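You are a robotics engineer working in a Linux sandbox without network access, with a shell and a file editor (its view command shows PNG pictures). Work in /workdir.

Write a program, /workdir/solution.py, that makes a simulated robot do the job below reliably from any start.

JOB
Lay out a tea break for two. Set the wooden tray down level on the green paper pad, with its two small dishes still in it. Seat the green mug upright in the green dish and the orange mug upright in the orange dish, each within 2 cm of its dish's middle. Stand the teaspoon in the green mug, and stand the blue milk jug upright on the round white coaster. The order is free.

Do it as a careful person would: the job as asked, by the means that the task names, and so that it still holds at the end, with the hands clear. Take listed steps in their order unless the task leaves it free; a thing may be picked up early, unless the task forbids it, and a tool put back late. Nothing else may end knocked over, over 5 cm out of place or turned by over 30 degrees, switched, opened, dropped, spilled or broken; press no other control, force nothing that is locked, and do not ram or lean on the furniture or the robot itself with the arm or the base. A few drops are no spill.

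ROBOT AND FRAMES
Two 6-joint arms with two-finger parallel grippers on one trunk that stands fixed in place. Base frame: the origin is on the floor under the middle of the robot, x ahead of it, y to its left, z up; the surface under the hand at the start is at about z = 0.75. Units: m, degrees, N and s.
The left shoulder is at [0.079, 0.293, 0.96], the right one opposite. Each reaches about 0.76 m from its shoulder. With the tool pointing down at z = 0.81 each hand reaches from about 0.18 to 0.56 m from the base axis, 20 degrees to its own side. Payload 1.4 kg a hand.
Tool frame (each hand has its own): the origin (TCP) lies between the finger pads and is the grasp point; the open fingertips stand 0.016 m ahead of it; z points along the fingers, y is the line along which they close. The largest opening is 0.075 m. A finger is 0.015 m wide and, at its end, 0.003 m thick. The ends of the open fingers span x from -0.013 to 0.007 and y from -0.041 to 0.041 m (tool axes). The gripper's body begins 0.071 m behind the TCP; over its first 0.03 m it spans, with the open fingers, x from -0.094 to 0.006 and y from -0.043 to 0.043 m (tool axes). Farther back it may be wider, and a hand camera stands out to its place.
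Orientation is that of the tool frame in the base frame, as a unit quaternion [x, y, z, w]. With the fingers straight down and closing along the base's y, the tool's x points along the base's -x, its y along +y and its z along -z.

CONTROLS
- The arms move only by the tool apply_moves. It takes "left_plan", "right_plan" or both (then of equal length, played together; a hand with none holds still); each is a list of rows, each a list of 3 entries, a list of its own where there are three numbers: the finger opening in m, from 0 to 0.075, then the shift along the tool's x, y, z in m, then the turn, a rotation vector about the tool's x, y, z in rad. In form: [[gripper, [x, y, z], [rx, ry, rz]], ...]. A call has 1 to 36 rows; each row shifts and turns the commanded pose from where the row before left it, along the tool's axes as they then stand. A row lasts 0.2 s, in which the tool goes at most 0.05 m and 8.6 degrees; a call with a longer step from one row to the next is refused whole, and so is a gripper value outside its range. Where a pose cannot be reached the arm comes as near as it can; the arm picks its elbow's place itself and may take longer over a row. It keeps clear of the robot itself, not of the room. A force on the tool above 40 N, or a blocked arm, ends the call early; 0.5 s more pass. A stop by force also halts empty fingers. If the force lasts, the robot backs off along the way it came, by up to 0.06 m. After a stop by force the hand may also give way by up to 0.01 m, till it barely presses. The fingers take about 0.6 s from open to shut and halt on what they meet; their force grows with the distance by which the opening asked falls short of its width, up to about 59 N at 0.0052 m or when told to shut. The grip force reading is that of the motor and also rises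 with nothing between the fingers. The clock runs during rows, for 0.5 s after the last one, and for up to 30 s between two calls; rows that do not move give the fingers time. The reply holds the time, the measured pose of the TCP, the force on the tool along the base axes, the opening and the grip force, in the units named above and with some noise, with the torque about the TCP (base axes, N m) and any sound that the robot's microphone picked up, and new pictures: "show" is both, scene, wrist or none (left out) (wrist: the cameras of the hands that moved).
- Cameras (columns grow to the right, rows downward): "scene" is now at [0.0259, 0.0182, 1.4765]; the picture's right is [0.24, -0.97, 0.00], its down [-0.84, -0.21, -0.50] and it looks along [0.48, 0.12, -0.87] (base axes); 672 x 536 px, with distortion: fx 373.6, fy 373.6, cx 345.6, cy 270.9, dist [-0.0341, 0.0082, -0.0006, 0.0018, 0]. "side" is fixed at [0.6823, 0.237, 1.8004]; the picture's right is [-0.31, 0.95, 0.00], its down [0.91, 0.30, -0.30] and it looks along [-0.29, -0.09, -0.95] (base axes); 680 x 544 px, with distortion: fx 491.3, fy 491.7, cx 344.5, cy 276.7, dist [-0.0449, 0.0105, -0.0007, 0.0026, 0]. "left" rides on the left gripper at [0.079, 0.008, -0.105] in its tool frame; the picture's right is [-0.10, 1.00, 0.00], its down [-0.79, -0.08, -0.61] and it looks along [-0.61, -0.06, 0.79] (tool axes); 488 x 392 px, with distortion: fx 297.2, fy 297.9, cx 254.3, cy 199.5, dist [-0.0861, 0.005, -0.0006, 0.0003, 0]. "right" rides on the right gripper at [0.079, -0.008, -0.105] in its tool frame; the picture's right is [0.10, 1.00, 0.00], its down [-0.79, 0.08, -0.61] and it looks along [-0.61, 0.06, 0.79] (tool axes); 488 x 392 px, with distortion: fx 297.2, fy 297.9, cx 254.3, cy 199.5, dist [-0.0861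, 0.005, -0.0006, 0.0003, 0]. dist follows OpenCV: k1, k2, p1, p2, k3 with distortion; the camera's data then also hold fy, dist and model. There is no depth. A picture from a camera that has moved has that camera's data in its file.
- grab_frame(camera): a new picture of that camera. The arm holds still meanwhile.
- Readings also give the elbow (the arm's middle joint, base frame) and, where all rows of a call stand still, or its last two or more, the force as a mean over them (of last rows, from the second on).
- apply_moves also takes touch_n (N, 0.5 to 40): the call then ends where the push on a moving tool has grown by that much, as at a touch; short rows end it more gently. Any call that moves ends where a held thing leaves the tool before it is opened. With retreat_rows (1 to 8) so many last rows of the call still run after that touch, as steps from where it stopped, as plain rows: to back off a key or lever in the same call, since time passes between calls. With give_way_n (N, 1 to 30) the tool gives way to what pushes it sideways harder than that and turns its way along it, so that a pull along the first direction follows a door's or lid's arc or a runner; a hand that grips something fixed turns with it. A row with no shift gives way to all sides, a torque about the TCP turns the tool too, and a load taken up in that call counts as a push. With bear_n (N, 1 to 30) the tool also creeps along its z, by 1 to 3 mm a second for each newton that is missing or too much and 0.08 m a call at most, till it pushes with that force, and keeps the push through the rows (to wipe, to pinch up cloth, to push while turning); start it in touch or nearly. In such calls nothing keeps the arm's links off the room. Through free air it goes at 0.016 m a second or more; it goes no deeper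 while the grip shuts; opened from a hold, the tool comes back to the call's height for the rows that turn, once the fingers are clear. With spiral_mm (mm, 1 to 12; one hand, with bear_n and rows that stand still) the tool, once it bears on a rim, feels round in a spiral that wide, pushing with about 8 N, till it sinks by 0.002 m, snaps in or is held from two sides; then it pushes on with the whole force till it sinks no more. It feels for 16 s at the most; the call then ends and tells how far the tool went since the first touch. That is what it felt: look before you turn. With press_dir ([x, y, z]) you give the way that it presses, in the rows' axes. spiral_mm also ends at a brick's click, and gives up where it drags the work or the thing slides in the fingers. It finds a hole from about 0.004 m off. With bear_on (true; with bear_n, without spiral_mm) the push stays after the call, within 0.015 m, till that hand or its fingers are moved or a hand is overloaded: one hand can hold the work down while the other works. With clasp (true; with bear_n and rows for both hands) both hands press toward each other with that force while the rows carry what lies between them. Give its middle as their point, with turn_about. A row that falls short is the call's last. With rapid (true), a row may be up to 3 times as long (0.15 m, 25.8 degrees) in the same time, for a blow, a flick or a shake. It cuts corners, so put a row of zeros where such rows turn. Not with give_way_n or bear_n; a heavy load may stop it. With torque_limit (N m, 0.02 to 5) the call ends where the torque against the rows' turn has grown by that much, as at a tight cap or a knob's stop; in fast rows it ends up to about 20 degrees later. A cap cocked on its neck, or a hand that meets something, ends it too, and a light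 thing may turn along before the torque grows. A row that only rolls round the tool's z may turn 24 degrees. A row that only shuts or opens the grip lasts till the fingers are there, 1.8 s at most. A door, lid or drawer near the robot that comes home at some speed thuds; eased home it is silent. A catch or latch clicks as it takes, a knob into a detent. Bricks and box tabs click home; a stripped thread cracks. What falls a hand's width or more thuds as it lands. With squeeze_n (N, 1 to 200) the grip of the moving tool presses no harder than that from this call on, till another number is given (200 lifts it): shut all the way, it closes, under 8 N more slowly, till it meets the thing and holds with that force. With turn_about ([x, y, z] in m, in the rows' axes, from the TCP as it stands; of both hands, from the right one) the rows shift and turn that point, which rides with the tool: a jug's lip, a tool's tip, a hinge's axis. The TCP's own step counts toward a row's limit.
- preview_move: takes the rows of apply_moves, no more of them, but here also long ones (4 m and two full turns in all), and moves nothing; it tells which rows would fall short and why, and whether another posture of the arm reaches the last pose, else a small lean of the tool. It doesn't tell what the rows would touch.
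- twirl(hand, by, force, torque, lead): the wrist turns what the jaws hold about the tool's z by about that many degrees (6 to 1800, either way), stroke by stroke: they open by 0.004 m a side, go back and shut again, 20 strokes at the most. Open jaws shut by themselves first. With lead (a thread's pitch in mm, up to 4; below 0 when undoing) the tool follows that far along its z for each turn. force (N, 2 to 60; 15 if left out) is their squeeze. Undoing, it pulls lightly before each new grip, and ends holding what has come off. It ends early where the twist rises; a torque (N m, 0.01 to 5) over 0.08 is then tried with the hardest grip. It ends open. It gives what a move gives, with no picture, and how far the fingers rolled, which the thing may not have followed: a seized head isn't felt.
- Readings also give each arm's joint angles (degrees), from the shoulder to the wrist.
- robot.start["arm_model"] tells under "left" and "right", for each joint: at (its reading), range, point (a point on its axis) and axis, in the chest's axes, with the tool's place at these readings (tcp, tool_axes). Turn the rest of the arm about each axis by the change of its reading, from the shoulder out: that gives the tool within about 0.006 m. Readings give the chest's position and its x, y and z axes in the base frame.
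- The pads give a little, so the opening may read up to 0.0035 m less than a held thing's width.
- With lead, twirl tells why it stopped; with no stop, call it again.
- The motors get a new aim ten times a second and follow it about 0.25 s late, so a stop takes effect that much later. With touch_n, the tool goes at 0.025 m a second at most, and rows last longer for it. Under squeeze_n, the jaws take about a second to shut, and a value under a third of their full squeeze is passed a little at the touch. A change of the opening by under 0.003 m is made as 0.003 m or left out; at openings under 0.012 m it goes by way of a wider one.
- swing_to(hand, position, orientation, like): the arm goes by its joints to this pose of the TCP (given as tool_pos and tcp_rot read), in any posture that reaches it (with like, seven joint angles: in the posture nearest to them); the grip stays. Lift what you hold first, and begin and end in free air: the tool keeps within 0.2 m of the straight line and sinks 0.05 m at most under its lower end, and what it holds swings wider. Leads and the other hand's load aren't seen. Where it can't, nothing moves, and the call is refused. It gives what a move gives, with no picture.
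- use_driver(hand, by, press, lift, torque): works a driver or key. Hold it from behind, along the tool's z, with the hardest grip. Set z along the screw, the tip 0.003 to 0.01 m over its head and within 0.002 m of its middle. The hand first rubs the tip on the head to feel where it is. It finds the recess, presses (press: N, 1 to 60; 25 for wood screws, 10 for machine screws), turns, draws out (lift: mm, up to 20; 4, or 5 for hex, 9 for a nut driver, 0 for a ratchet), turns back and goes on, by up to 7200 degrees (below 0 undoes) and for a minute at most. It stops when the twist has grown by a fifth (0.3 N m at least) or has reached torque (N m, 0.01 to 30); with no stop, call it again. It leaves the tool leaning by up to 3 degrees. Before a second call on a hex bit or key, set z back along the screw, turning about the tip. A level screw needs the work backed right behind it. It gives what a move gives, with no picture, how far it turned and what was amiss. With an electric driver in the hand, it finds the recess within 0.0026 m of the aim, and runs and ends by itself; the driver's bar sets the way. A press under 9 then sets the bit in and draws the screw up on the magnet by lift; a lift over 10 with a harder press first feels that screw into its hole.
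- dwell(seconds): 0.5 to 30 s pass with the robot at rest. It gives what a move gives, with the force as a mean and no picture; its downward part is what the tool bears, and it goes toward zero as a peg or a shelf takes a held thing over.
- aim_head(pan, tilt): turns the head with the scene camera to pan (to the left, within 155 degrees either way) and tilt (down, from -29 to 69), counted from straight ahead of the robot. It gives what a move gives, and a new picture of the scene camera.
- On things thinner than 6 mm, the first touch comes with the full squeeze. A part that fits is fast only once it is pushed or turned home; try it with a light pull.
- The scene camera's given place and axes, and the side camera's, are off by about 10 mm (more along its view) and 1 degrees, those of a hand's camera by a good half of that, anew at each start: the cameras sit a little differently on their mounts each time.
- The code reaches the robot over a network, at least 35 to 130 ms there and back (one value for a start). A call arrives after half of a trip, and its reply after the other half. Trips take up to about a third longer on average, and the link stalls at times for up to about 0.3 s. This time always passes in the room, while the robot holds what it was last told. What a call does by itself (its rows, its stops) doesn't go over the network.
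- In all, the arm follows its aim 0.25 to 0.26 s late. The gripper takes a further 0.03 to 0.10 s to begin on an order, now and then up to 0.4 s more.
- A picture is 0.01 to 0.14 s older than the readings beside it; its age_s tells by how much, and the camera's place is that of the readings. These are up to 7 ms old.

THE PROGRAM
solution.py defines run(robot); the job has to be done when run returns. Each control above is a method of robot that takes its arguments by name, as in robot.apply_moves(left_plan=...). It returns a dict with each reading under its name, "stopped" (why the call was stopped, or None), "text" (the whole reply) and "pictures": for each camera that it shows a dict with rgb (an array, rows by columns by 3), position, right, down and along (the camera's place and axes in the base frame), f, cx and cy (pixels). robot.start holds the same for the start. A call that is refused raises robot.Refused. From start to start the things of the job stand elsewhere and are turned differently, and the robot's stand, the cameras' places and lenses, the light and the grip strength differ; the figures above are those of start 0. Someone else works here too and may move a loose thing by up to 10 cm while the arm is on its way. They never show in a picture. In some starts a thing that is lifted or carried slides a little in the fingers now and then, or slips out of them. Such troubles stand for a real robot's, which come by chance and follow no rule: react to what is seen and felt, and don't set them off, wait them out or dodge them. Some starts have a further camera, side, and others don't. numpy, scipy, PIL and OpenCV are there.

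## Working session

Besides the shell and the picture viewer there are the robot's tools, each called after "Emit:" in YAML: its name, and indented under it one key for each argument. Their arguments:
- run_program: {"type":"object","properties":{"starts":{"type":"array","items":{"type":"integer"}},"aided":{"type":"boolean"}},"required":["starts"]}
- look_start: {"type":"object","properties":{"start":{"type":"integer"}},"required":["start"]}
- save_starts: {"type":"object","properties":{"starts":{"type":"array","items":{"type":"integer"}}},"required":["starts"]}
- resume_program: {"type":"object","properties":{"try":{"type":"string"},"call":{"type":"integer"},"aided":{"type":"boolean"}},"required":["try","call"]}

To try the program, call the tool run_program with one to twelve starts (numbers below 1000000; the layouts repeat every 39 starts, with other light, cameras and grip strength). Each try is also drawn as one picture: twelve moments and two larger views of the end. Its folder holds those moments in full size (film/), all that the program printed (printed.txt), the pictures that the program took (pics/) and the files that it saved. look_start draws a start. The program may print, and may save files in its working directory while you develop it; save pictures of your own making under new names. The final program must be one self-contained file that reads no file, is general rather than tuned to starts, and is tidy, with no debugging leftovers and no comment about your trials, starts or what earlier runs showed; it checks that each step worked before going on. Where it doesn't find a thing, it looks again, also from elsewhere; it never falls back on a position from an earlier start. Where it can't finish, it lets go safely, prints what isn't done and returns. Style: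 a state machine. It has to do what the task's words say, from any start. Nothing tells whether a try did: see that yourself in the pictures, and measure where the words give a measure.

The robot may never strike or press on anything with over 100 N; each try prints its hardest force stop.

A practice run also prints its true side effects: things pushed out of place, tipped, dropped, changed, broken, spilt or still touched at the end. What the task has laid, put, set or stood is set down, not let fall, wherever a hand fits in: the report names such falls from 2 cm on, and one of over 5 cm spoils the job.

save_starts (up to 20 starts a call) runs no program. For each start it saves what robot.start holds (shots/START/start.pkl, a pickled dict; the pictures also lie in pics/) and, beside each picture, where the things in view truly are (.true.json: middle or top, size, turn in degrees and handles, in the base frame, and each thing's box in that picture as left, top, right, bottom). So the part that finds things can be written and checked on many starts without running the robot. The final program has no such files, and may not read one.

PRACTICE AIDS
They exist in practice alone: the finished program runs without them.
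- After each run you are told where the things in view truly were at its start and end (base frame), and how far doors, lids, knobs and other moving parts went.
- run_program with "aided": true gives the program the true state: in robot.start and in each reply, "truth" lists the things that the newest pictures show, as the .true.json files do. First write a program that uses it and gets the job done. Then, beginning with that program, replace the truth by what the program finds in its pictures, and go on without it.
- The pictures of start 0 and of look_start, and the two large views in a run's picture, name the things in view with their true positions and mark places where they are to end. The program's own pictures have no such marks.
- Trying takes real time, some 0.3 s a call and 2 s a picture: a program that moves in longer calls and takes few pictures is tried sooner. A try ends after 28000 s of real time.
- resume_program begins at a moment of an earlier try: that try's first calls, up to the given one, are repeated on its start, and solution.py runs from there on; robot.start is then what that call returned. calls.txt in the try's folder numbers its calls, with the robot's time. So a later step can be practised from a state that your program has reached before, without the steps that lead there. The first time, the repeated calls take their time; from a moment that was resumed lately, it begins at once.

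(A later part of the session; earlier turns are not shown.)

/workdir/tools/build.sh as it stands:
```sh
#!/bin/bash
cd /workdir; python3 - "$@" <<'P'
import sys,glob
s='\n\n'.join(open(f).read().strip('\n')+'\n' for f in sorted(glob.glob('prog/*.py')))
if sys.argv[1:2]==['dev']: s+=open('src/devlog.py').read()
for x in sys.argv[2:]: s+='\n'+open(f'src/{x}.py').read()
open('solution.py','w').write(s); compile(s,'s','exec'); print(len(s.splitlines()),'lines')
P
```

```bash
cd /workdir && cat prog/a_geometry.py prog/b_things.py
```

```text
"""Lays out a tea break for two.

The program has four layers: geometry, a picture of the scene that is kept up to date from the
cameras (Scene), a planner that picks grasps and paths in it (Planner), and a state machine that
moves one thing at a time and checks each step (TeaBreak).

Poses are 4 x 4 matrices, mostly in batches. Lengths are in metres, angles in degrees.
"""
from collections import Counter
from copy import deepcopy
from dataclasses import dataclass, replace
from itertools import accumulate, chain, product

import cv2
import numpy as np
from scipy.spatial import cKDTree
from scipy.spatial.transform import Rotation

SIDES = ("left", "right")
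TABLE = 0.75
OPEN = 0.075


# ---------------------------------------------------------------- geometry

def shift(x=0.0, y=0.0, z=0.0):
    offset = np.stack(np.broadcast_arrays(x, y, z), -1)
    pose = np.tile(np.eye(4), offset.shape[:-1] + (1, 1))
    pose[..., :3, 3] = offset
    return pose


def turn(axis, angle):
    i, j = {"x": (1, 2), "y": (2, 0), "z": (0, 1)}[axis]
    pose = np.tile(np.eye(4), np.shape(angle) + (1, 1))
    pose[..., i, i] = pose[..., j, j] = np.cos(np.radians(angle))
    pose[..., j, i] = np.sin(np.radians(angle))
    pose[..., i, j] = -pose[..., j, i]
    return pose


def pointing(heading, tilt=0.0, lean=0.0):
    """A tool that points down, tilted towards a heading and leant along its closing line."""
    return turn("z", heading) @ turn("y", 180 - tilt) @ turn("x", lean)


def frame(position, axes):
    pose = shift(*position)
    pose[:3, :3] = axes
    return pose


def nudge(step):
    """The pose for a shift and a rotation vector (radians)."""
    return frame(step[:3], cv2.Rodrigues(np.array(step[3:], float))[0])


def step_between(start, end):
    local = np.linalg.inv(start) @ end
    return np.r_[local[:3, 3], Rotation.from_matrix(local[:3, :3]).as_rotvec()]


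def transform(pose, points):
    return np.asarray(points) @ np.swapaxes(pose[..., :3, :3], -1, -2) + pose[..., None, :3, 3]


def distance(a, b):
    return np.linalg.norm(a[..., :3, 3] - b[..., :3, 3], axis=-1)


def tilt_of(pose):
    return np.degrees(np.arccos(np.clip(pose[..., 2, 2], -1, 1)))


def yaw_of(pose):
    return np.degrees(np.arctan2(pose[..., 1, 0], pose[..., 0, 0]))


def levelled(pose, height):
    return shift(pose[0, 3], pose[1, 3], height) @ turn("z", yaw_of(pose))


def at_height(pose, height):
    return shift(z=height - pose[..., 2, 3]) @ pose


def wrap(angle):
    return (angle + 180) % 360 - 180


def ramp(value, zero, one):
    return np.clip((value - zero) / (one - zero), 0, 1)


def grid(*axes):
    return [values.ravel() for values in np.meshgrid(*axes, indexing="ij")]


# ---------------------------------------------------------------- the arms

ARM_BASE = {"left": (0.06, 0.3, 0.96), "right": (0.06, -0.3, 0.96)}
SHOULDER, UPPER_ARM, FOREARM, WRIST = 0.02, 0.264, (-0.06, 0.0, 0.245), 0.074
FORE, CROOK = np.linalg.norm(FOREARM), np.arctan2(-FOREARM[0], FOREARM[2])
HAND = (0.044, 0.0, 0.1663)
JOINT_MIN = np.array([-140.0, -86.0, 19.0, -87.0, -87.0, -117.0])
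JOINT_MAX = np.array([140.0, 116.0, 172.0, 87.0, 87.0, 117.0])


def link_poses(side, joints):
    """The pose of each of the six joints, then that of the tool."""
    offsets = (ARM_BASE[side], (SHOULDER, 0, 0), (0, 0, UPPER_ARM), FOREARM, (0, 0, WRIST), (0, 0, 0))
    poses = [np.eye(4)]
    for offset, axis, angle in zip(offsets, "zyyyxz", np.moveaxis(joints, -1, 0)):
        poses.append(poses[-1] @ shift(*offset) @ turn(axis, angle))
    return poses[1:] + [poses[-1] @ shift(*HAND)]


def tool_pose(side, joints):
    return link_poses(side, joints)[-1]


def stretch_at(elbow):
    """The distance from shoulder to wrist."""
    return np.sqrt(UPPER_ARM ** 2 + FORE ** 2 + 2 * UPPER_ARM * FORE * np.cos(np.radians(elbow) - CROOK))


def joints_for(side, tool):
    """Joint angles for a tool pose. Out of reach the elbow is past its limit by a degree for each millimetre."""
    wrist = tool[..., :3, 3] - tool[..., :3, :3] @ np.array(HAND) - ARM_BASE[side]
    swing = np.arctan2(wrist[..., 1], wrist[..., 0])
    local = turn("z", -np.degrees(swing)) @ tool
    yaw = -np.arcsin(np.clip(local[..., 1, 2], -1, 1))
    pitch = np.arctan2(local[..., 0, 2], local[..., 2, 2]) % (2 * np.pi)
    roll = np.arctan2(local[..., 1, 0], local[..., 1, 1])
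    out = np.hypot(wrist[..., 0], wrist[..., 1]) - SHOULDER - WRIST * np.sin(pitch)
    up = wrist[..., 2] - WRIST * np.cos(pitch)
    stretch = np.minimum(np.hypot(out, up), stretch_at(JOINT_MIN[2]))
    bend = np.arccos(np.clip((stretch ** 2 - UPPER_ARM ** 2 - FORE ** 2) / (2 * UPPER_ARM * FORE), -1, 1))
    shoulder = np.arctan2(out, up) - np.arctan2(FORE * np.sin(bend), UPPER_ARM + FORE * np.cos(bend))
    elbow = bend + CROOK
    beyond = np.radians(1000 * (np.hypot(out, up) - stretch))
    return np.degrees(np.stack([swing, shoulder, elbow - beyond, pitch - shoulder - elbow, yaw, roll], -1))


def joint_room(joints):
    """Degrees left in the tightest joint, or millimetres of reach if that is less. Below zero is out of reach."""
    reach = 1000 * (stretch_at(JOINT_MIN[2]) - stretch_at(np.maximum(joints[..., 2], JOINT_MIN[2])))
    return np.minimum(np.minimum(joints - JOINT_MIN, JOINT_MAX - joints).min(-1), reach)


def within_limits(joints):
    return np.clip(joints, JOINT_MIN, JOINT_MAX)


def jacobian(side, joints):
    """The step of the tool, along its own axes, for each radian of each joint."""
    *links, tool = link_poses(side, joints)
    columns = []
    for link, axis in zip(links, (2, 1, 1, 1, 0, 2)):
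        local = np.linalg.inv(tool) @ link
        columns.append(np.r_[np.cross(local[:3, 3], local[:3, axis]), local[:3, axis]])
    return np.transpose(columns)


# Balls (x, y, z, radius) that cover the hand, in the tool frame, and the links, by their index.
PALM_BALLS = np.array([(x, y, -0.083, 0.013) for x in (-0.082, -0.056, -0.03, -0.005) for y in (-0.031, 0, 0.031)]
                      + [(-0.044, 0, -0.12, 0.034), (-0.044, 0, -0.166, 0.038),
                         (0.02, 0, -0.12, 0.008), (0.052, 0, -0.118, 0.008), (0.085, 0, -0.113, 0.016)])
FINGER_BALLS = np.array([(0.003, 0.001, 0.014, 0.002), (-0.006, 0.001, 0.014, 0.002), (0.001, 0.003, -0.005, 0.004),
                         (-0.017, 0.003, -0.005, 0.004), (-0.002, 0.007, -0.028, 0.008), (-0.03, 0.007, -0.028, 0.008),
                         (-0.006, 0.012, -0.055, 0.012), (-0.045, 0.012, -0.055, 0.012),
                         (-0.006, 0.013, -0.078, 0.013), (-0.078, 0.013, -0.078, 0.013)])
LINK_BALLS = {2: np.array([(0, 0, 0, 0.05)] + [(-0.06, 0, z, 0.04) for z in (0.06, 0.12, 0.18, 0.245)]),
              3: np.array([(-0.07, 0, 0.074, 0.044), (-0.05, 0, 0.02, 0.035)])}


def finger_balls(gap):
    one = FINGER_BALLS + (0, gap / 2, 0, 0)
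    return np.vstack([one, one * (1, -1, 1, 1)])


# ---------------------------------------------------------------- the things

def ring(radius, z, count=40):
    angles = np.arange(count) * 2 * np.pi / count
    return np.c_[radius * np.cos(angles), radius * np.sin(angles), np.full(count, z)]


def lathe(*profile, count=40):
    return np.vstack([ring(radius, z, count) for radius, z in profile])


def oblong(half_x, half_y, z, count=12):
    corners = np.array([(-1, -1), (1, -1), (1, 1), (-1, 1), (-1, -1)]) * (half_x, half_y)
    flat = np.vstack([np.linspace(a, b, count, endpoint=False) for a, b in zip(corners, corners[1:])])
    return np.c_[flat, np.full(len(flat), z)]


def tube(sections):
    """Convex pieces that join each cross-section to the next."""
    return [np.vstack(pair) for pair in zip(sections, sections[1:])]


def handle_sections(x, z, reach, rise, thick, wide):
    """Cross-sections of a handle that loops round (x, z)."""
    around = np.arange(8) * np.pi / 4
    return np.array([np.c_[x + (reach + thick * np.cos(around)) * np.cos(angle), wide * np.sin(around),
                           z + (rise + thick * np.cos(around)) * np.sin(angle)]
                     for angle in np.radians(np.linspace(-105, 110, 9))])


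@dataclass
class Probe:
    """Points of a thing at which a picture must show a paint."""
    paint: str
    points: np.ndarray
    beside: tuple = ()          # sets of points just off the thing, each of which must look different
    facing: np.ndarray = None   # for each point, the side from which it can be seen
    against: str = "table"      # the paint that is expected beside it


@dataclass
class Shape:
    """A kind of thing. Its origin is at its foot; a handle points along x, the spoon's stem against it."""
    parts: list              # (paint, convex pieces), in the order in which they cover each other
    probes: list
    solids: list             # rounded blocks to keep clear of: x, half length, half width, rounding, bottom, top
    level: int               # things of a higher level stand on those of a lower one
    yaws: range = range(1)   # the turns at which the probes are tried
    weight: float = 0.0
    findable: float = 0.4    # the share of it that must be in sight for it to be found anew


MUG_HEIGHT, MUG_RADIUS, MUG_FLOOR = 0.095, 0.039, 0.008
MUG_HANDLE = (0.0448, 0.057, 0.027, 0.0285)
PAD_HEIGHT, COASTER_HEIGHT, TRAY_FLOOR, DISH_SEAT = 0.007, 0.005, 0.005, 0.0175
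TRAY_HALF, PAD_HALF = np.array([0.085, 0.1]), np.array([0.106, 0.1405])
SPOON_TIP, SPOON_END = 0.022, -0.118
STEM_X, STEM_HALF, STEM_Z = np.transpose([(SPOON_END, 0.004, 0.002), (-0.098, 0.0048, 0.008), (-0.073, 0.0035, 0.012),
                                          (-0.043, 0.002, 0.013), (-0.021, 0.002, 0.0105)])
SPOON_UPRIGHT = turn("y", 90) @ shift(-SPOON_TIP, 0, -0.009)   # standing on its tip
END_FOR_END = shift(z=MUG_HEIGHT) @ turn("x", 180)


def mug_shape(paint):
    body = lathe((0.0328, 0), (0.0373, 0.005), (0.0395, 0.0965))
    wall = lathe((0.034, 0.015), (0.036, 0.045), (0.038, 0.08), count=20)
    mouth = lathe((0.031, 0.095), (0.02, 0.095), count=12)
    return Shape(
        parts=[(paint, [body] + tube(handle_sections(*MUG_HANDLE, 0.0045, 0.007))),
               ("mouth", [ring(0.038, 0.0965)]), ("mouth", [ring(0.032, 0)])],   # the foot is as pale as the inside
        probes=[Probe(paint, wall, facing=wall * (1, 1, 0)), Probe("mouth", mouth, facing=mouth * (0, 0, 1))],
        solids=[(0, 0, 0, MUG_RADIUS, 0, MUG_HEIGHT), (0.055, 0.015, 0, 0.007, 0.025, 0.09)],
        level=3, weight=3.2)


def jug_shape():
    spout = [(-0.038, y, 0.1005) for y in (-0.003, 0.003)]
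    body = [lathe((0.0247, 0), (0.0325, 0.02), (0.0371, 0.038), (0.0345, 0.055), (0.0297, 0.074)),
            lathe((0.0297, 0.074), (0.028, 0.085)), np.vstack([lathe((0.028, 0.085), (0.0303, 0.1005)), spout])]
    return Shape(
        parts=[("blue", body + tube(handle_sections(0.04, 0.065, 0.032, 0.027, 0.004, 0.006)))],
        probes=[Probe("blue", lathe((0.019, 0.008), (0.031, 0.038), (0.024, 0.097), count=16))],
        solids=[(0, 0, 0, 0.037, 0, 0.062), (0, 0, 0, 0.03, 0.062, 0.1), (-0.03, 0.004, 0, 0.005, 0.085, 0.1),
                (0.05, 0.02, 0, 0.006, 0.034, 0.096)],
        level=3, weight=3.0)


def spoon_shape():
    bowl = np.vstack([ring(1, 0.0105) * (SPOON_TIP, 0.0145, 1), ring(1, 0.002) * (0.011, 0.007, 1)])
    stem = tube([np.array([(x, y, z + dz) for y in (-half, half) for dz in (-0.001, 0.001)])
                 for x, half, z in zip(STEM_X, STEM_HALF, STEM_Z)])
    along = np.linspace(SPOON_END + 0.006, -0.03, 20)
    spine = np.c_[along, 0 * along, np.interp(along, STEM_X, STEM_Z)]
    return Shape(
        parts=[("steel", [bowl] + stem)],
        probes=[Probe("steel", ring(0.008, 0.01, 14), [ring(radius, 0.01, 14) for radius in (-0.03, 0.03)]),
                Probe("steel", spine, [spine + (0, y, 0) for y in (-0.013, 0.013)])],
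        solids=[(-0.056, 0.056, 0, 0.006, 0, 0.014), (0, 0.007, 0, 0.015, 0, 0.012)],
        level=1, yaws=range(0, 360, 2), weight=0.3, findable=0.55)


def tray_shape():
    out = np.sign(oblong(1, 1, 0)) * (abs(oblong(1, 1, 0)) == 1)
    foot, top = oblong(*TRAY_HALF, 0), oblong(*TRAY_HALF, 0.03)
    return Shape(
        parts=[("wood", [np.vstack([oblong(0.083, 0.099, z) for z in (0, 0.029)])]),
               ("shade", [oblong(0.079, 0.094, 0.029)])],
        probes=[Probe("wood", foot - 0.003 * out + (0, 0, 0.011), [foot + 0.008 * out], out + (0, 0, 0.2)),
                Probe("wood", top - 0.006 * out - (0, 0, 0.002), [top + 0.007 * out], (0, 0, 0.2) - out)],
        solids=[(0, *TRAY_HALF, 0, 0, 0.03)],
        level=1, yaws=range(-90, 90, 5), weight=4.2)


def dish_shape(paint):
    return Shape(
        parts=[(paint, [ring(0.045, 0.0185)])],
        probes=[Probe(paint, ring(0.035, 0.015), [ring(0.054, 0.018)], against="shade")],
        solids=[(0, 0, 0, 0.036, 0, 0.011), (0, 0, 0, 0.045, 0.011, 0.018)],
        level=2)


def pad_shape():
    return Shape(
        parts=[("paper", [oblong(*PAD_HALF + 0.001, PAD_HEIGHT)])],
        probes=[Probe("paper", ring(0.098, PAD_HEIGHT, 24)),
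                Probe("paper", oblong(*PAD_HALF - 0.011, PAD_HEIGHT), [oblong(*PAD_HALF + 0.011, PAD_HEIGHT)])],
        solids=[(0, *PAD_HALF, 0, 0, PAD_HEIGHT)],
        level=0, yaws=range(-90, 90, 4))


def coaster_shape():
    return Shape(
        parts=[("white", [ring(0.047, COASTER_HEIGHT)])],
        probes=[Probe("white", ring(0.04, COASTER_HEIGHT), [ring(0.056, COASTER_HEIGHT)])],
        solids=[(0, 0, 0, 0.047, 0, COASTER_HEIGHT)],
        level=0)


SHAPES = {"jug": jug_shape(), "green mug": mug_shape("green"), "orange mug": mug_shape("orange"),
          "green dish": dish_shape("mint"), "orange dish": dish_shape("peach"), "tray": tray_shape(),
          "pad": pad_shape(), "coaster": coaster_shape(), "spoon": spoon_shape()}
DISHES = {"green mug": "green dish", "orange mug": "orange dish"}
SUPPORTS = {"tray": "pad", **DISHES, "jug": "coaster", "spoon": "green mug"}   # in the order of the work
VESSELS = ("jug", *DISHES)
PLATE_HALF, PLATE_TOP = (0.15, 0.45), 0.89   # the plate on which the arms stand


def with_contents(name):
    return (name, *DISHES.values()) if name == "tray" else (name,)


def skin_balls(name):
    """Points spread over the outside of a thing, as balls without a radius."""
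    points = np.vstack([piece for _, pieces in SHAPES[name].parts for piece in pieces])
    chosen = [points[0]]
    while len(chosen) < 30:
        chosen.append(points[np.linalg.norm(points[:, None] - chosen, axis=2).min(1).argmax()])
    return np.c_[chosen, np.zeros(len(chosen))]


SKINS = {name: skin_balls(name) for name in SHAPES}


def can_faces():
    """Points and normals on the wall, ends and handle of a can that stands in for a toppled vessel."""
    wall = lathe(*[(0.036, z) for z in (0.012, 0.036, 0.06, 0.084)], count=16)
    ends = lathe((0.022, 0), (0.026, MUG_HEIGHT), count=12)
    loop = np.tile(handle_sections(*MUG_HANDLE, 0, 0)[1:-1, 0], (2, 1))
    return ((wall, wall * (1, 1, 0) / 0.036), (ends, np.sign(ends - MUG_HEIGHT / 2) * (0, 0, 1)),
            (loop, np.repeat([(0, 1, 0), (0, -1, 0)], len(loop) // 2, 0)))


def finger_pieces(gap):
    sections = [np.array([(x, y, z) for x in (0.0054, back) for y in (0, thick)]) + (0, gap / 2 + 0.0004, 0)
                for z, back, thick in ((0.016, -0.008, 0.003), (-0.009, -0.024, 0.0067), (-0.03, -0.038, 0.0156),
                                       (-0.05, -0.052, 0.0243), (-0.071, -0.066, 0.0233))]
    return [piece * (1, side, 1) for piece in tube(sections) for side in (1, -1)]


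def palm_pieces(gap):
    blocks = ((-0.029, 0, 0.041, gap / 2 + 0.03, -0.065), (-0.046, 0.005, 0.044, 0.065, -0.068))
    return [np.vstack([oblong(half_x, half_y, z) + (x, y, 0) for z in (-0.1, front)])
            for x, y, half_x, half_y, front in blocks]


def arm_pieces(side, joints, gap):
    """Convex pieces that amply cover an arm as seen from afar."""
    links = link_poses(side, joints)
    corners = np.transpose(grid(*[(-1, 1)] * 3))
    foot, upper_arm = (np.array([(0, 0, z, 0.05) for z in ends]) for ends in ((-0.05, 0), (0, UPPER_ARM)))
    groups = [(links[0], foot), (links[1], upper_arm), (links[2], LINK_BALLS[2]), (links[3], LINK_BALLS[3])]
    groups += [(links[-1], balls) for balls in (PALM_BALLS[:-3], PALM_BALLS[-3:], *np.split(finger_balls(gap), 2))]
    return [transform(pose, (balls[:, None, :3] + corners * (0.012 + 0.7 * balls[:, None, 3:])).reshape(-1, 3))
            for pose, balls in groups]
```

```bash
cd /workdir && cat prog/c_scene.py
```

```text
# ---------------------------------------------------------------- seeing

# Each paint as log red over green, log blue over green and log brightness, all relative to the table top.
PAINTS = {"table": (0, 0, 0), "paper": (-0.42, -0.03, -0.14), "green": (-0.62, -0.4, -0.8),
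          "orange": (0.54, -0.8, -0.8), "mint": (-0.48, -0.1, -0.28), "peach": (0.34, -0.15, -0.35),
          "blue": (-0.62, 0.87, -1.0), "white": (-0.09, 0.34, 0.19), "wood": (0.12, 0, -0.2),
          "mouth": (-0.05, 0.26, -0.3), "steel": (-0.02, 0.3, -0.4), "dark": (-0.08, 0.3, -1.5),
          "shade": (0.2, 0.05, -0.85)}
FOUND, IN_SIGHT = 0.6, 0.3   # the least match, and the least share in sight, at which a thing counts as seen
OUTLINED = 0.45              # the share of its outline that must lie on edges to bear that out


def contrast_axis(paint, behind):
    """Weights that turn the difference between two paints into 1, trusting hue more than brightness."""
    change = np.subtract(paint, behind)
    weighted = change * (1, 0.6, 0.15)
    return weighted / np.maximum((weighted * change).sum(-1, keepdims=True), 1e-3)


def backdrops(layers):
    """The colour behind a thing that stands on the bare table, or before each of the layers."""
    return np.array([PAINTS["table"]] + [PAINTS[paint or "table"] for _, paint, _ in layers])


def log_colours(rgb):
    red, green, blue = np.moveaxis(np.log(rgb.astype(np.float32) + 6), 2, 0)
    return np.dstack([red - green - 0.09, blue - green + 0.35, green - 5.3])


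def colour_cast(picture):
    """By how much the hue of the table top in a picture is off. Overexposed parts of it tell nothing."""
    rgb = picture["rgb"][::4, ::4]
    colour = log_colours(rgb)
    table = (abs(colour) < (0.16, 0.12, 0.5)).all(2)
    telling = table & (rgb.max(2) < 252)
    if telling.mean() < 0.05:
        return np.zeros(3)
    return np.median(colour[telling], 0) * (1, 1, 0) * telling.sum() / table.sum()


class View:
    """A picture, with maps of how well each pixel suits each paint."""

    def __init__(self, picture, cast=0):
        self.rgb = picture["rgb"].astype(np.float32)
        self.size = np.array(self.rgb.shape[1::-1])
        self.focal = np.array([picture["f"], picture.get("fy", picture["f"])])
        self.centre = np.array([picture["cx"], picture["cy"]])
        self.distortion = picture.get("dist", np.zeros(5))
        axes = Rotation.from_matrix(np.transpose([picture[key] for key in ("right", "down", "along")]))
        self.given_pose = frame(picture["position"], axes.as_matrix())
        self.colour = log_colours(cv2.GaussianBlur(self.rgb, (0, 0), 0.7)) - np.float32(cast)
        u, v, light = np.moveaxis(self.colour, 2, 0)
        greenish, reddish = ramp(u, -0.15, -0.3) * ramp(v, 0.4, 0.25), ramp(u, 0.14, 0.24)
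        grey = ramp(v, 0.08, 0.18) * ramp(abs(u + 0.04), 0.24, 0.16)
        woody = ramp(u, -0.08, 0) * ramp(u, 0.5, 0.38)
        self.maps = {"paper": greenish, "mint": greenish, "green": ramp(u + 0.15 * v, -0.1, -0.22) * ramp(v, 0.2, 0.1),
                     "peach": reddish * ramp(u - 0.8 * v + 0.3 * light, -0.05, 0.1), "orange": reddish,
                     "blue": ramp(v - u, 0.6, 0.9) * ramp(v, 0.35, 0.5), "white": grey * ramp(light, -0.7, -0.4),
                     "mouth": grey * ramp(light, -2.2, -1.7), "steel": ramp(v, -0.15, -0.05) * ramp(abs(u), 0.3, 0.2),
                     "wood": woody, "shade": woody, "dark": ramp(light, -0.4, -0.8),
                     "table": ramp(abs(u), 0.16, 0.12) * ramp(v, 0.11, 0.08) * ramp(light, -0.8, -0.6)}

    def pixels(self, points):
        x, y = np.moveaxis(points[..., :2] / np.maximum(points[..., 2:], 1e-3), -1, 0)
        k1, k2, p1, p2 = self.distortion[:4]
        r2 = np.minimum(x * x + y * y, 2.0)
        k = 1 + k1 * r2 + k2 * r2 * r2
        return np.stack([x * k + 2 * p1 * x * y + p2 * (r2 + 2 * x * x),
                         y * k + 2 * p2 * x * y + p1 * (r2 + 2 * y * y)], -1) * self.focal + self.centre

    def inside(self, pixels, border=1):
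        return ((pixels > border) & (pixels < self.size - 1 - border)).all(-1)

    def sample(self, image, pixels):
        return cv2.remap(image, pixels.astype(np.float32), None, cv2.INTER_LINEAR, borderMode=cv2.BORDER_REPLICATE)

    def match(self, probes, poses, hidden):
        """For poses in the camera's frame: how well the probes suit the picture, and the share of them in sight."""
        scores, shares = [], []
        for probe in probes:
            points = transform(poses, probe.points)
            pixels = self.pixels(points)
            weight = np.ones(points.shape[:2])
            if probe.facing is not None:
                facing = probe.facing @ np.swapaxes(poses[:, :3, :3], 1, 2)
                cosine = -(facing * points).sum(2) / np.linalg.norm(facing, axis=2) / np.linalg.norm(points, axis=2)
                weight = ramp(cosine, 0.03, 0.2)
            seen = weight * self.inside(pixels) * (points[..., 2] > 0.03) * (self.sample(hidden, pixels) == 0)
            suits = self.sample(self.maps[probe.paint], pixels)
            for beside in (self.pixels(transform(poses, others)) for others in probe.beside):
                seen *= self.inside(beside) * (self.sample(hidden, beside) == 0)
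                change = self.sample(self.colour, pixels) - self.sample(self.colour, beside)
                contrast = change @ contrast_axis(PAINTS[probe.paint], PAINTS[probe.against])
                suits = np.minimum(suits, ramp(contrast, 0.05, 0.35))
            scores.append(((seen * suits).sum(1) + FOUND) / (seen.sum(1) + 1))
            shares.append(seen.sum(1) / np.maximum(weight.sum(1), 1e-6))
        return (np.min(scores, 0) + np.mean(scores, 0)) / 2, np.mean(shares, 0)

    def ranking(self, probes, poses, hidden):
        """The indices of the poses, from the best match down. A match counts for less if little of it is in sight."""
        parts = [part for part in np.array_split(poses, 1 + len(poses) // 4000) if len(part)]
        results = [self.match(probes, part, hidden) for part in parts]
        return np.argsort(np.concatenate([[]] + [(0.3 - score) * np.sqrt(share) for score, share in results]))

    def coverage(self, poses, *gains):
        """For poses of a can in the camera's frame: the sum of one map over each of its faces."""
        total = 0
        for (points, normals), gain in zip(can_faces(), gains):
            points, normals = transform(poses, points), normals @ np.swapaxes(poses[:, :3, :3], 1, 2)
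            area, pixels = -(normals * points).sum(2) / np.linalg.norm(points, axis=2), self.pixels(points)
            total += (area.clip(0) * self.inside(pixels) * (points[..., 2] > 0.03) * self.sample(gain, pixels)).sum(1)
        return total

    @staticmethod
    def outlines(pieces):
        """The corners of each convex piece's outline, in the camera's frame."""
        for piece in pieces:
            piece = piece[piece[:, 2] > 0.02]
            flat = (piece[:, :2] / piece[:, 2:]).astype(np.float32)
            if len(piece) > 2 and (flat.min(0) < 1.5).all() and (flat.max(0) > -1.5).all():
                corners = cv2.convexHull(flat, returnPoints=False)[:, 0]
                yield piece[np.r_[corners, corners[0]]]

    def draw(self, layers):
        """For layers (owner, paint, pieces) from back to front: the number of the one that each pixel shows."""
        index = np.zeros(self.rgb.shape[:2], np.uint8)
        for number, (_, _, pieces) in enumerate(layers, 1):
            for corners in self.outlines(pieces):
                eighths = np.round(np.clip(self.pixels(corners), -3000, 3000) * 8).astype(np.int32)
                cv2.fillPoly(index, [eighths], number, shift=3)
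        return index

    def trace(self, layers, spacing=4):
        """Samples the outlines that stay in sight: their layer, the layer behind, the point and its normal."""
        samples = [np.zeros((0, 6))]
        for number, (_, paint, pieces) in enumerate(layers, 1):
            for corners in self.outlines(pieces if paint else ()):
                sides = np.diff(np.clip(self.pixels(corners), -3000, 3000), axis=0)
                lengths = np.hypot(*sides.T) + 1e-9
                ends = np.r_[0, np.cumsum(lengths)]
                way = np.arange(spacing / 2, ends[-1], spacing)
                k = np.searchsorted(ends, way) - 1
                share = ((way - ends[k]) / lengths[k])[:, None]
                share = share * corners[k, 2:] / (share * corners[k, 2:] + (1 - share) * corners[k + 1, 2:])
                samples.append(np.c_[np.full(len(k), number), corners[k] + (corners[k + 1] - corners[k]) * share,
                                     sides[k, ::-1] * (1, -1) / lengths[k, None]])
        samples = np.vstack(samples)
        samples = samples[self.inside(self.pixels(samples[:, 1:4]), 5)]
        layer, points, normals = samples[:, 0].astype(int), samples[:, 1:4], samples[:, 4:]
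        index, pixels = self.draw(layers), self.pixels(points)
        deep, within, behind, far = (index[tuple(np.round(pixels + off * normals).astype(int).T[::-1])]
                                     for off in (-3, -1, 2.5, 4.5))
        free = (within == layer) & (deep <= layer) & (behind < layer) & (far < layer)
        return layer[free], behind[free], points[free], normals[free]

    def edges(self, paint, behind, points, normals, reach):
        """Looks across one outline for a paint's edge: how many pixels out it lies, and how sure that is."""
        pixels = self.pixels(points)

        def across(image, offsets):
            return self.sample(image, pixels[:, None] + normals[:, None] * offsets[..., None])

        wide = np.arange(-reach - 4, reach + 5.0)[None]
        level = (across(self.colour, wide) * contrast_axis(PAINTS[paint], behind)[:, None]).sum(2)
        step = cv2.filter2D(level, -1, np.array([[0.2, 0.4, 0.4, 0, -0.4, -0.4, -0.2]]))
        suits = across(self.maps[paint], wide)
        peak = (step[:, 4:-4] >= step[:, 3:-5]) & (step[:, 4:-4] >= step[:, 5:-3])
        sure = peak * ramp(step[:, 4:-4], 0.05, 0.55) * np.maximum(suits[:, 3:-5], suits[:, 2:-6])
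        offsets, rows, expected, slack = wide[0, 4:-4], np.arange(len(pixels)), 0, reach
        if reach > 5:   # the whole outline votes on where it has shifted to
            shifts = np.transpose(grid(*[np.linspace(-reach, reach, 25)] * 2))
            shifts = shifts[np.hypot(*shifts.T) <= reach]
            slack = 2 + reach / 8
            widened = cv2.dilate(sure, np.ones((1, 1 + 2 * int(slack / 2)), np.uint8))
            votes = widened[rows, np.round(shifts @ normals.T).astype(int) + reach].sum(1)
            expected = normals @ shifts[np.argmax(votes * (1 - 0.3 * (shifts ** 2).sum(1) / reach ** 2)), :, None]
        nearness = np.exp(-0.7 * ((offsets - expected) / slack) ** 2) * np.ones_like(sure)
        best = np.argmax(sure * nearness, 1)
        fine = offsets[best, None] + np.arange(-3, 3.1, 0.5)
        strip = across(self.rgb, fine)
        slope = -(np.diff(strip, axis=1) * (strip[:, :3].mean(1) - strip[:, -3:].mean(1))[:, None]).sum(2)
        slope = np.maximum(slope, 0) ** 2 + 1e-6
        sure = sure[rows, best] * (nearness[rows, best] > 0.1)
        return (slope * (fine[:, 1:] - 0.25)).sum(1) / slope.sum(1), sure * (sure > 0.2)


def changed_share(before, after):
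    """How much of the disc in a square patch shows colours that were nowhere near there before."""
    after = after - np.median(after - before, (0, 1))
    near = np.ones((5, 5), np.uint8)
    excess = np.maximum(after - cv2.dilate(before, near), cv2.erode(before, near) - after)
    disc = cv2.getStructuringElement(cv2.MORPH_ELLIPSE, before.shape[:2]) > 0
    return (excess.max(2) > 0.07)[disc].mean()


def spread(shifts, turns):
    """Standard deviations of a step, from millimetres and degrees."""
    return np.r_[np.broadcast_to(shifts, 3) / 1000, np.radians(np.broadcast_to(turns, 3))]


CAMERA_ERROR, MOUNT_ERROR = spread((8, 8, 14), 0.9), spread((3, 3, 6), 0.5)
JOINT_ERROR, FLEX = np.radians((0.8, 0.6, 0.6, 2.0, 2.0, 3.0)), spread(1.5, 0.7)
STANDING, IN_HAND = spread((12, 12, 0.5), (0.3, 0.3, 12)), spread((4, 1, 7), (2, 3, 2))
SET_DOWN, LEANING, LYING = spread((4, 4, 1.5), (1.5, 1.5, 4)), spread(10, 12), spread((10, 3, 10), (2, 10, 8))
DRIFT, SLIDE = spread((1, 1, 0.1), (0.05, 0.05, 1)), spread((1.5, 0.3, 2), (0.7, 1, 0.7))


class Scene:
    """Where things, hands and cameras truly are: a tree of poses, each with a Kalman filtered correction.

    A hand's pose is its reading, corrected for constant errors of the joints and for a flex that
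    changes with the posture. Every picture is fitted with all of these at once.
    """

    def __init__(self, start):
        nodes = [*SHAPES, *SIDES, *(side + " joints" for side in SIDES),
                 *(name + " camera" for name in (*SIDES, "scene", "side"))]
        self.slot = {node: slice(6 * i, 6 * i + 6) for i, node in enumerate(nodes)}
        self.mean, self.covariance = np.zeros(6 * len(nodes)), np.eye(6 * len(nodes))
        self.parent, self.base, self.lever, self.joints, self.gap = {}, {}, {}, {}, {}
        self.missing = set(SHAPES)
        self.refuted = {name: [] for name in SHAPES}   # where a hand has looked for it in vain
        self.unsteady = set()                          # vessels that may lean or lie
        self.set_down = set()                          # things that still stand as a hand left them
        self.bare_table = np.zeros((0, 2), np.float32)
        self.empty_mouth = None
        self.casts = {camera: [colour_cast(picture)] for camera, picture in start["pictures"].items()}
        for side in SIDES:
            self.reset(side + " joints", None, np.eye(4), JOINT_ERROR)
            self.reset(side, side + " joints", np.eye(4), FLEX)
        self.read(start)
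        for side in SIDES:
            mount = np.linalg.inv(self.reading(side)) @ View(start["pictures"][side]).given_pose
            self.reset(side + " camera", side, mount, MOUNT_ERROR)
        for camera in ("scene", "side"):
            self.reset(camera + " camera", None, np.eye(4), CAMERA_ERROR)

    def reset(self, node, parent, pose, deviation):
        slot = self.slot[node]
        self.parent[node], self.base[node], self.mean[slot] = parent, pose, 0
        self.covariance[slot], self.covariance[:, slot] = 0, 0
        self.loosen(node, deviation)

    def loosen(self, node, deviation):
        """Adds to the doubt about a pose. For a held thing the deviations go along and about the axes of the tool."""
        steps = np.diag(deviation)
        if node in SHAPES and self.parent[node] in SIDES:
            axes, fingers = np.split(np.linalg.inv(self.base[node])[:3], [3], axis=1)
            steps = np.block([[axes, np.cross(fingers, axes, axis=0)], [0 * axes, axes]]) @ steps
        self.covariance[self.slot[node], self.slot[node]] += steps @ steps.T

    def read(self, reply):
        for side in SIDES:
            reading = frame(reply[side + "_tool_pos"], Rotation.from_quat(reply[side + "_tcp_rot"]).as_matrix())
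< truncated lines 256-439 >
...) ** 2) ** 2
                total = information + rows.T @ (rows * trust[:, None])
                step = np.linalg.solve(total, rows.T @ (trust * offsets) - information @ (self.mean - prior))
            self.mean = self.mean + step
        return np.linalg.inv(total)

    def note_table(self, view, camera):
        """Adds the large stretches of bare table top that a picture shows, as points a centimetre apart."""
        x, y = np.meshgrid(np.arange(-0.2, 1.3, 0.01), np.arange(-1, 1, 0.01))
        spots = transform(self.seen_from(camera, shift(z=TABLE)), np.dstack([x, y, 0 * x]))
        pixels = view.pixels(spots)
        bare = view.inside(pixels) & (spots[..., 2] > 0.1) & (view.sample(view.maps["table"], pixels) > 0.5)
        bare = cv2.morphologyEx(bare.astype(np.uint8), cv2.MORPH_OPEN, np.ones((3, 3), np.uint8))
        stretch = cv2.connectedComponents(bare)[1]
        large = (bare > 0) & (np.bincount(stretch.ravel())[stretch] > 300)
        self.bare_table = np.unique(np.vstack([self.bare_table, np.c_[x[large], y[large]]]).astype(np.float32), axis=0)

    def table_margin(self, poses):
        """How far poses lie within the outline of all the table top that has been seen."""
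        if len(self.bare_table) < 3:
            return np.full(len(poses), np.inf)
        outline = cv2.convexHull(self.bare_table)[:, 0]
        sides = np.roll(outline, -1, 0) - outline
        inward = sides[:, ::-1] * (-1, 1) / np.hypot(*sides.T)[:, None]
        return (poses[:, :2, 3] @ inward.T - (outline * inward).sum(1)).min(1)

    def is_bare(self, poses, radius):
        """Whether the table top has been seen bare all round poses."""
        seen = cKDTree(self.bare_table).query_ball_point(poses[:, :2, 3], radius, return_length=True)
        return seen > 0.93 * np.pi * (radius / 0.01) ** 2

    def hidden_from(self, view, camera, name, others):
        """The pixels in which the robot or other things may cover a thing."""
        covering = [other for other in others if other != name and {name, other} != set(DISHES.values())
                    and SHAPES[other].level >= SHAPES[name].level]
        return view.draw(self.layers(camera, covering)).clip(0, 1)

    def likely_spots(self, camera, name, others):
        """Upright poses, on the table within the arms' reach, at which a thing is to be sought."""
        x, y = grid(np.arange(0.05, 0.96, 0.005), np.arange(-0.75, 0.75, 0.005))
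        poses = shift(x, y, self.floor_under(name, x, y))
        eye = self.pose(camera + " camera")
        likely = (np.hypot(x - 0.06, abs(y) - 0.3) < 0.88) & (self.table_margin(poses) > -0.02)
        likely &= distance(poses, eye) < 2.8 * (eye[2, 3] - TABLE)
        for other in others:
            if {name, other} <= set(with_contents("tray")):
                likely &= distance(poses, self.pose(other)) < (0.08 if "tray" in (name, other) else 0.15)
        if camera not in SIDES:
            likely &= sum(distance(poses, place) < 0.04 for place in self.refuted[name]) < 2
        return poses[likely]

    def candidates(self, view, camera, name, others):
        """A few poses at which the colours suit a standing thing best."""
        if name == "tray" and camera in SIDES and not set(DISHES.values()) & set(others):
            return
        shape = SHAPES[name]
        hidden, poses = self.hidden_from(view, camera, name, others), self.likely_spots(camera, name, others)
        if name != "tray" and len(shape.yaws) > 1:   # the first probe is round, and narrows the places down
            poses = poses[view.ranking(shape.probes[:1], self.seen_from(camera, poses), hidden)[:300]]
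        poses = (poses[:, None] @ turn("z", np.array(shape.yaws))).reshape(-1, 4, 4)
        poses = poses[view.ranking(shape.probes, self.seen_from(camera, poses), hidden)]
        for _ in range(3):
            if len(poses):
                score, share = view.match(shape.probes, self.seen_from(camera, poses[:1]), hidden)
                if score[0] > FOUND and share[0] > shape.findable:
                    yield poses[0]
                poses = poses[distance(poses, poses[0]) > 0.05]

    def toppled_candidates(self, view, camera, name, others):
        """For each of several ways to lean or lie, the pose in which a vessel covers the most of its paint."""
        wall = self.paint_gain(view, camera, name, others)
        ends = (view.maps["mouth"] - 0.3) * (wall != 0) if name in DISHES else wall
        spots = self.likely_spots(camera, name, others)[::3]
        if not len(spots):
            return
        near = spots[distance(spots, spots[view.coverage(self.seen_from(camera, spots), wall).argmax()]) < 0.07]
        for tilt, roll in ((20, 0), (40, 0), (65, 0), (89, 65), (89, -65)):   # lying, it rests on its handle
            middle = 0.038 * np.sin(np.radians(tilt)) + MUG_HEIGHT / 2 * np.cos(np.radians(tilt))
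            attitudes = turn("z", np.arange(0, 360, 12)) @ turn("y", tilt) @ turn("z", roll) @ shift(z=-MUG_HEIGHT / 2)
            poses = (near[:, None] @ shift(z=middle) @ attitudes).reshape(-1, 4, 4)
            scores = view.coverage(self.seen_from(camera, poses), wall, ends, wall * (roll != 0))
            if scores.max() > 5:
                yield poses[scores.argmax()]
                if roll:
                    yield poses[scores.argmax()] @ END_FOR_END

    def search(self, view, camera, name, others):
        """The candidate that its outline bears out best, or None. Tray and dishes bear out each other."""
        poses = list(self.candidates(view, camera, name, others))
        if name in DISHES.values():
            return poses[0] if poses else None
        if name == "tray" and poses:   # its walls have several edges side by side
            poses = poses[0] @ shift([0, -0.015, 0.015, 0, 0], [0, 0, 0, -0.015, 0.015])
        if name in self.unsteady:
            poses += self.toppled_candidates(view, camera, name, others)
        best, best_share = None, -1 if name == "tray" else OUTLINED - 0.05
        for pose in poses:
            trial = deepcopy(self)
            trial.move(name, pose)
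            trial.fit(view, camera, [*others, name])
            if name in VESSELS:
                handle = turn("z", trial.handle_turn(view, camera, name, others))
                pose = pose @ handle
                trial.move(name, trial.pose(name) @ handle)
                trial.fit(view, camera, [*others, name])
            share = trial.outline_share(view, camera, name, others)
            if name in self.unsteady & set(self.base):   # a vessel that topples keeps its foot near where it was
                share -= 0.1 * (distance(pose @ END_FOR_END, self.pose(name)) < distance(pose, self.pose(name)))
            if share > best_share:
                best, best_share = pose, share + 0.05
        return best

    def tray_motion(self, view, camera, name, pose, others):
        """If a thing in the tray has been found at a new pose, and the tray has gone along with it: their motion."""
        if "tray" not in self.base or name not in self.base or name not in (*DISHES.values(), *self.mugs_in_tray()):
            return None
        if distance(pose, self.pose(name)) < 0.02:
            return None
        best, best_share = None, max(self.outline_share(view, camera, "tray", others), OUTLINED) + 0.1
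        for angle in (0, -20, 20):
            motion = shift(*pose[:2, 3]) @ turn("z", angle) @ shift(*-self.pose(name)[:2, 3])
            trial = deepcopy(self)
            names = {name, *others, *trial.shove_tray(motion)}
            trial.fit(view, camera, names)
            share = trial.outline_share(view, camera, "tray", names)
            if share > best_share:
                best, best_share = motion, share
        return best

    def paint_gain(self, view, camera, name, others):
        """For each pixel: above zero if a vessel's paint stands out there, below if not, zero where it is hidden."""
        paint = SHAPES[name].parts[0][0]
        below = self.layers(camera, [other for other in others if other not in VESSELS])
        behind = backdrops(below)[view.draw(below)]
        level = ((view.colour - behind) * contrast_axis(PAINTS[paint], behind)).sum(2)
        near_paint = cv2.dilate(view.maps[paint], np.ones((5, 5), np.uint8))
        return (ramp(level, 0.1, 0.5) * near_paint - 0.3) * (self.hidden_from(view, camera, name, others) == 0)

    def handle_turn(self, view, camera, name, others):
        """By how much a vessel must be turned for its handle to lie where the picture shows one."""
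        (paint, pieces), gain = SHAPES[name].parts[0], self.paint_gain(view, camera, name, others)
        pose, angles = self.seen_from(camera, self.pose(name)), np.arange(0, 360, 10)
        masks = (view.draw([(name, paint, [transform(turned, piece) for piece in pieces])])
                 for turned in pose @ turn("z", angles))
        areas = np.array([gain[mask > 0].sum() for mask in masks]) * (pose[2, 3] / view.focal[0]) ** 2
        settled = np.degrees(np.sqrt(self.covariance[self.slot[name], self.slot[name]][5, 5])) < 8
        return angles[np.argmax(areas + (2e-4 if settled else 3e-5) * (angles == 0))]

    def outline_share(self, view, camera, name, others):
        """How much of a thing's outline, as far as it is in sight, lies on an edge of its paint."""
        layers = self.layers(camera, {name, *others})
        layer, behind, points, normals = view.trace(layers)
        hits = []
        for number in np.unique(layer):
            (owner, paint, _), own = layers[number - 1], layer == number
            if owner == name:
                offsets, sure = view.edges(paint, backdrops(layers)[behind[own]], points[own], normals[own], 5)
                hits.extend((sure > 0.3) & (abs(offsets) < 1.3 + 0.001 * view.focal[0] / points[own, 2]))
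        return sum(hits) / (len(hits) + 5)

    def judge(self, view, camera, name, others):
        """True if the picture shows the thing in its place, False if it is not there, None if there is no telling."""
        for mug in self.known():
            if DISHES.get(mug) == name and not self.held(mug) and distance(self.pose(mug), self.pose(name)) < 0.03:
                covered = mug in others and self.judge(view, camera, mug, others)
                return True if covered else None
        least_outline = OUTLINED
        if name == "tray" and camera not in SIDES and not self.held(name):
            least_outline += 0.1   # shifted along its walls, it would still keep much of its outline
        elif any(self.judge(view, camera, dish, others) for dish in with_contents(name)[1:] if dish in others):
            return True
        score, share = view.match(SHAPES[name].probes, self.seen_from(camera, self.pose(name)[None]),
                                  self.hidden_from(view, camera, name, others))
        if share[0] < IN_SIGHT:
            return None
        return bool(score[0] > FOUND or self.outline_share(view, camera, name, others) > least_outline)

    def sees_spoon_in_mug(self, view):
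        """Compares the green mug's mouth in a picture of the head camera with how it looked while empty."""
        x, y = np.meshgrid(*[np.linspace(-0.03, 0.03, 41)] * 2)
        pose = self.seen_from("scene", shift(*self.pose("green mug")[:3, 3]))
        mouth = view.sample(view.colour, view.pixels(transform(pose, np.dstack([x, y, np.full_like(x, MUG_HEIGHT)]))))
        if not self.spoon_in_mug() or self.empty_mouth is None:
            self.empty_mouth = mouth
        return changed_share(self.empty_mouth, mouth) > 0.03

    def observe(self, picture, camera, wanted=()):
        """Updates the estimate from a picture, and searches it for wanted things that are not where they were.

        Returns the names of the things that it shows.
        """
        self.casts[camera].append(colour_cast(picture))
        view = View(picture, np.median(self.casts[camera], 0))
        if camera not in SIDES:
            self.base[camera + " camera"] = view.given_pose
            self.note_table(view, camera)
        for name in self.known():
            self.loosen(name, SLIDE if self.parent[name] in SIDES else DRIFT)
        wanted = [name for name in SHAPES if name in wanted and not (name in self.base and self.held(name))]
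        # Pictures show too little of the spoon to follow it while it is in a hand or in the mug.
        names = [name for name in self.known()
                 if name not in self.missing and not (name == "spoon" and self.parent[name])]
        prior = self.mean.copy()

        def refit():
            self.mean = prior.copy()
            return self.fit(view, camera, names)

        def move(name, pose):
            self.move(name, pose)
            for thing in with_contents(name):
                prior[self.slot[thing]] = 0

        def seek(name):
            pose = self.search(view, camera, name, names)
            if pose is None:
                return
            motion = self.tray_motion(view, camera, name, pose, names)
            if motion is None:
                move(name, pose)
            else:
                for thing in self.shove_tray(motion):
                    prior[self.slot[thing]] = 0
                    names.extend({thing} - set(names))
            names.extend({name} - set(names))

        covariance = refit()
        for name in names:
            if self.parent[name] == camera and self.judge(view, camera, name, names) is False:
                self.loosen(name, 2 * IN_HAND)   # it may have slid far between the fingers
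                covariance = refit()
        gone = [name for name in names if self.judge(view, camera, name, names) is False]
        if gone:
            names = [name for name in names if name not in gone]
            if camera in SIDES:
                for name in set(gone) & set(wanted):
                    self.refuted[name].append(self.pose(name))
            covariance = refit()
        in_mug = set()
        if camera == "scene" and "spoon" in wanted and "green mug" in names and self.sees_spoon_in_mug(view):
            in_mug.add("spoon")
        sought = [name for name in wanted if name not in names and name not in in_mug]
        for name in sought:
            if name not in names:
                seek(name)
        if set(sought) & set(names):
            covariance = refit()
        for name in set(wanted) & set(names) & set(VESSELS) - self.set_down:
            angle = self.handle_turn(view, camera, name, names)
            if angle:
                move(name, self.pose(name) @ turn("z", angle))
                covariance = refit()
        self.covariance = covariance
        shown = in_mug | {name for name in names if self.judge(view, camera, name, names)}
        self.missing = (self.missing | set(sought)) - shown
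        if camera in SIDES:
            self.refuted.update({name: [] for name in shown})
        return shown
```

```bash
cd /workdir && tools/build.sh dev && OMP_NUM_THREADS=1 python3 tools/show.py 023_start30 95 97 99 101 | tail -20; cat tools/show.py
```

```text
2007 lines
from dev import *
S=load('abc')
def scene_of(d):
    sc=S.Scene.__new__(S.Scene); import copy; sc.__dict__=copy.deepcopy(d); sc.__dict__.setdefault("refuted",{k:[] for k in S.SHAPES}); sc.__dict__.setdefault("unsteady",set()); sc.__dict__.setdefault("set_down",set()); sc.__dict__.setdefault("casts",{k:[] for k in ("scene","side","left","right")}); return sc
def pic_of(L):
    p=dict(L['picture']); p['rgb']=cv2.imdecode(p['rgb'],1); return p
def looks(run): return pickle.load(open(f'/workdir/runs/{run}/looks.pkl','rb'))
if __name__=='__main__':
    ims=[];lab=[]; redo='-r' in sys.argv; raw='-n' in sys.argv
    for a in sys.argv[1:]:
        if a[0]=='-': continue
        if '_' in a: LK=looks(a); continue
        L=LK[int(a)]; p=pic_of(L); sc=scene_of(L['before' if redo else 'after'])
        if redo: print(a,sorted(sc.observe(p,L['camera'],L['wanted'])))
        im=p['rgb'][...,::-1].copy() if raw else draw(S,sc,p,L['camera'],1)
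        if L['camera']=='scene' and '-f' not in sys.argv:
            c=S.View(p).pixels((np.linalg.inv(sc.pose('scene camera'))@sc.pose('tray'))[:3,3]); im=draw(S,sc,p,'scene',2.5) if not raw else cv2.resize(im,None,fx=2.5,fy=2.5)
            im=cv2.getRectSubPix(im,(488,392),tuple(c*2.5))
        ims.append(cv2.resize(im,(488,392))); lab.append(a)
    mont(ims,'out/m1.png',min(4,len(ims)),1,lab)
```

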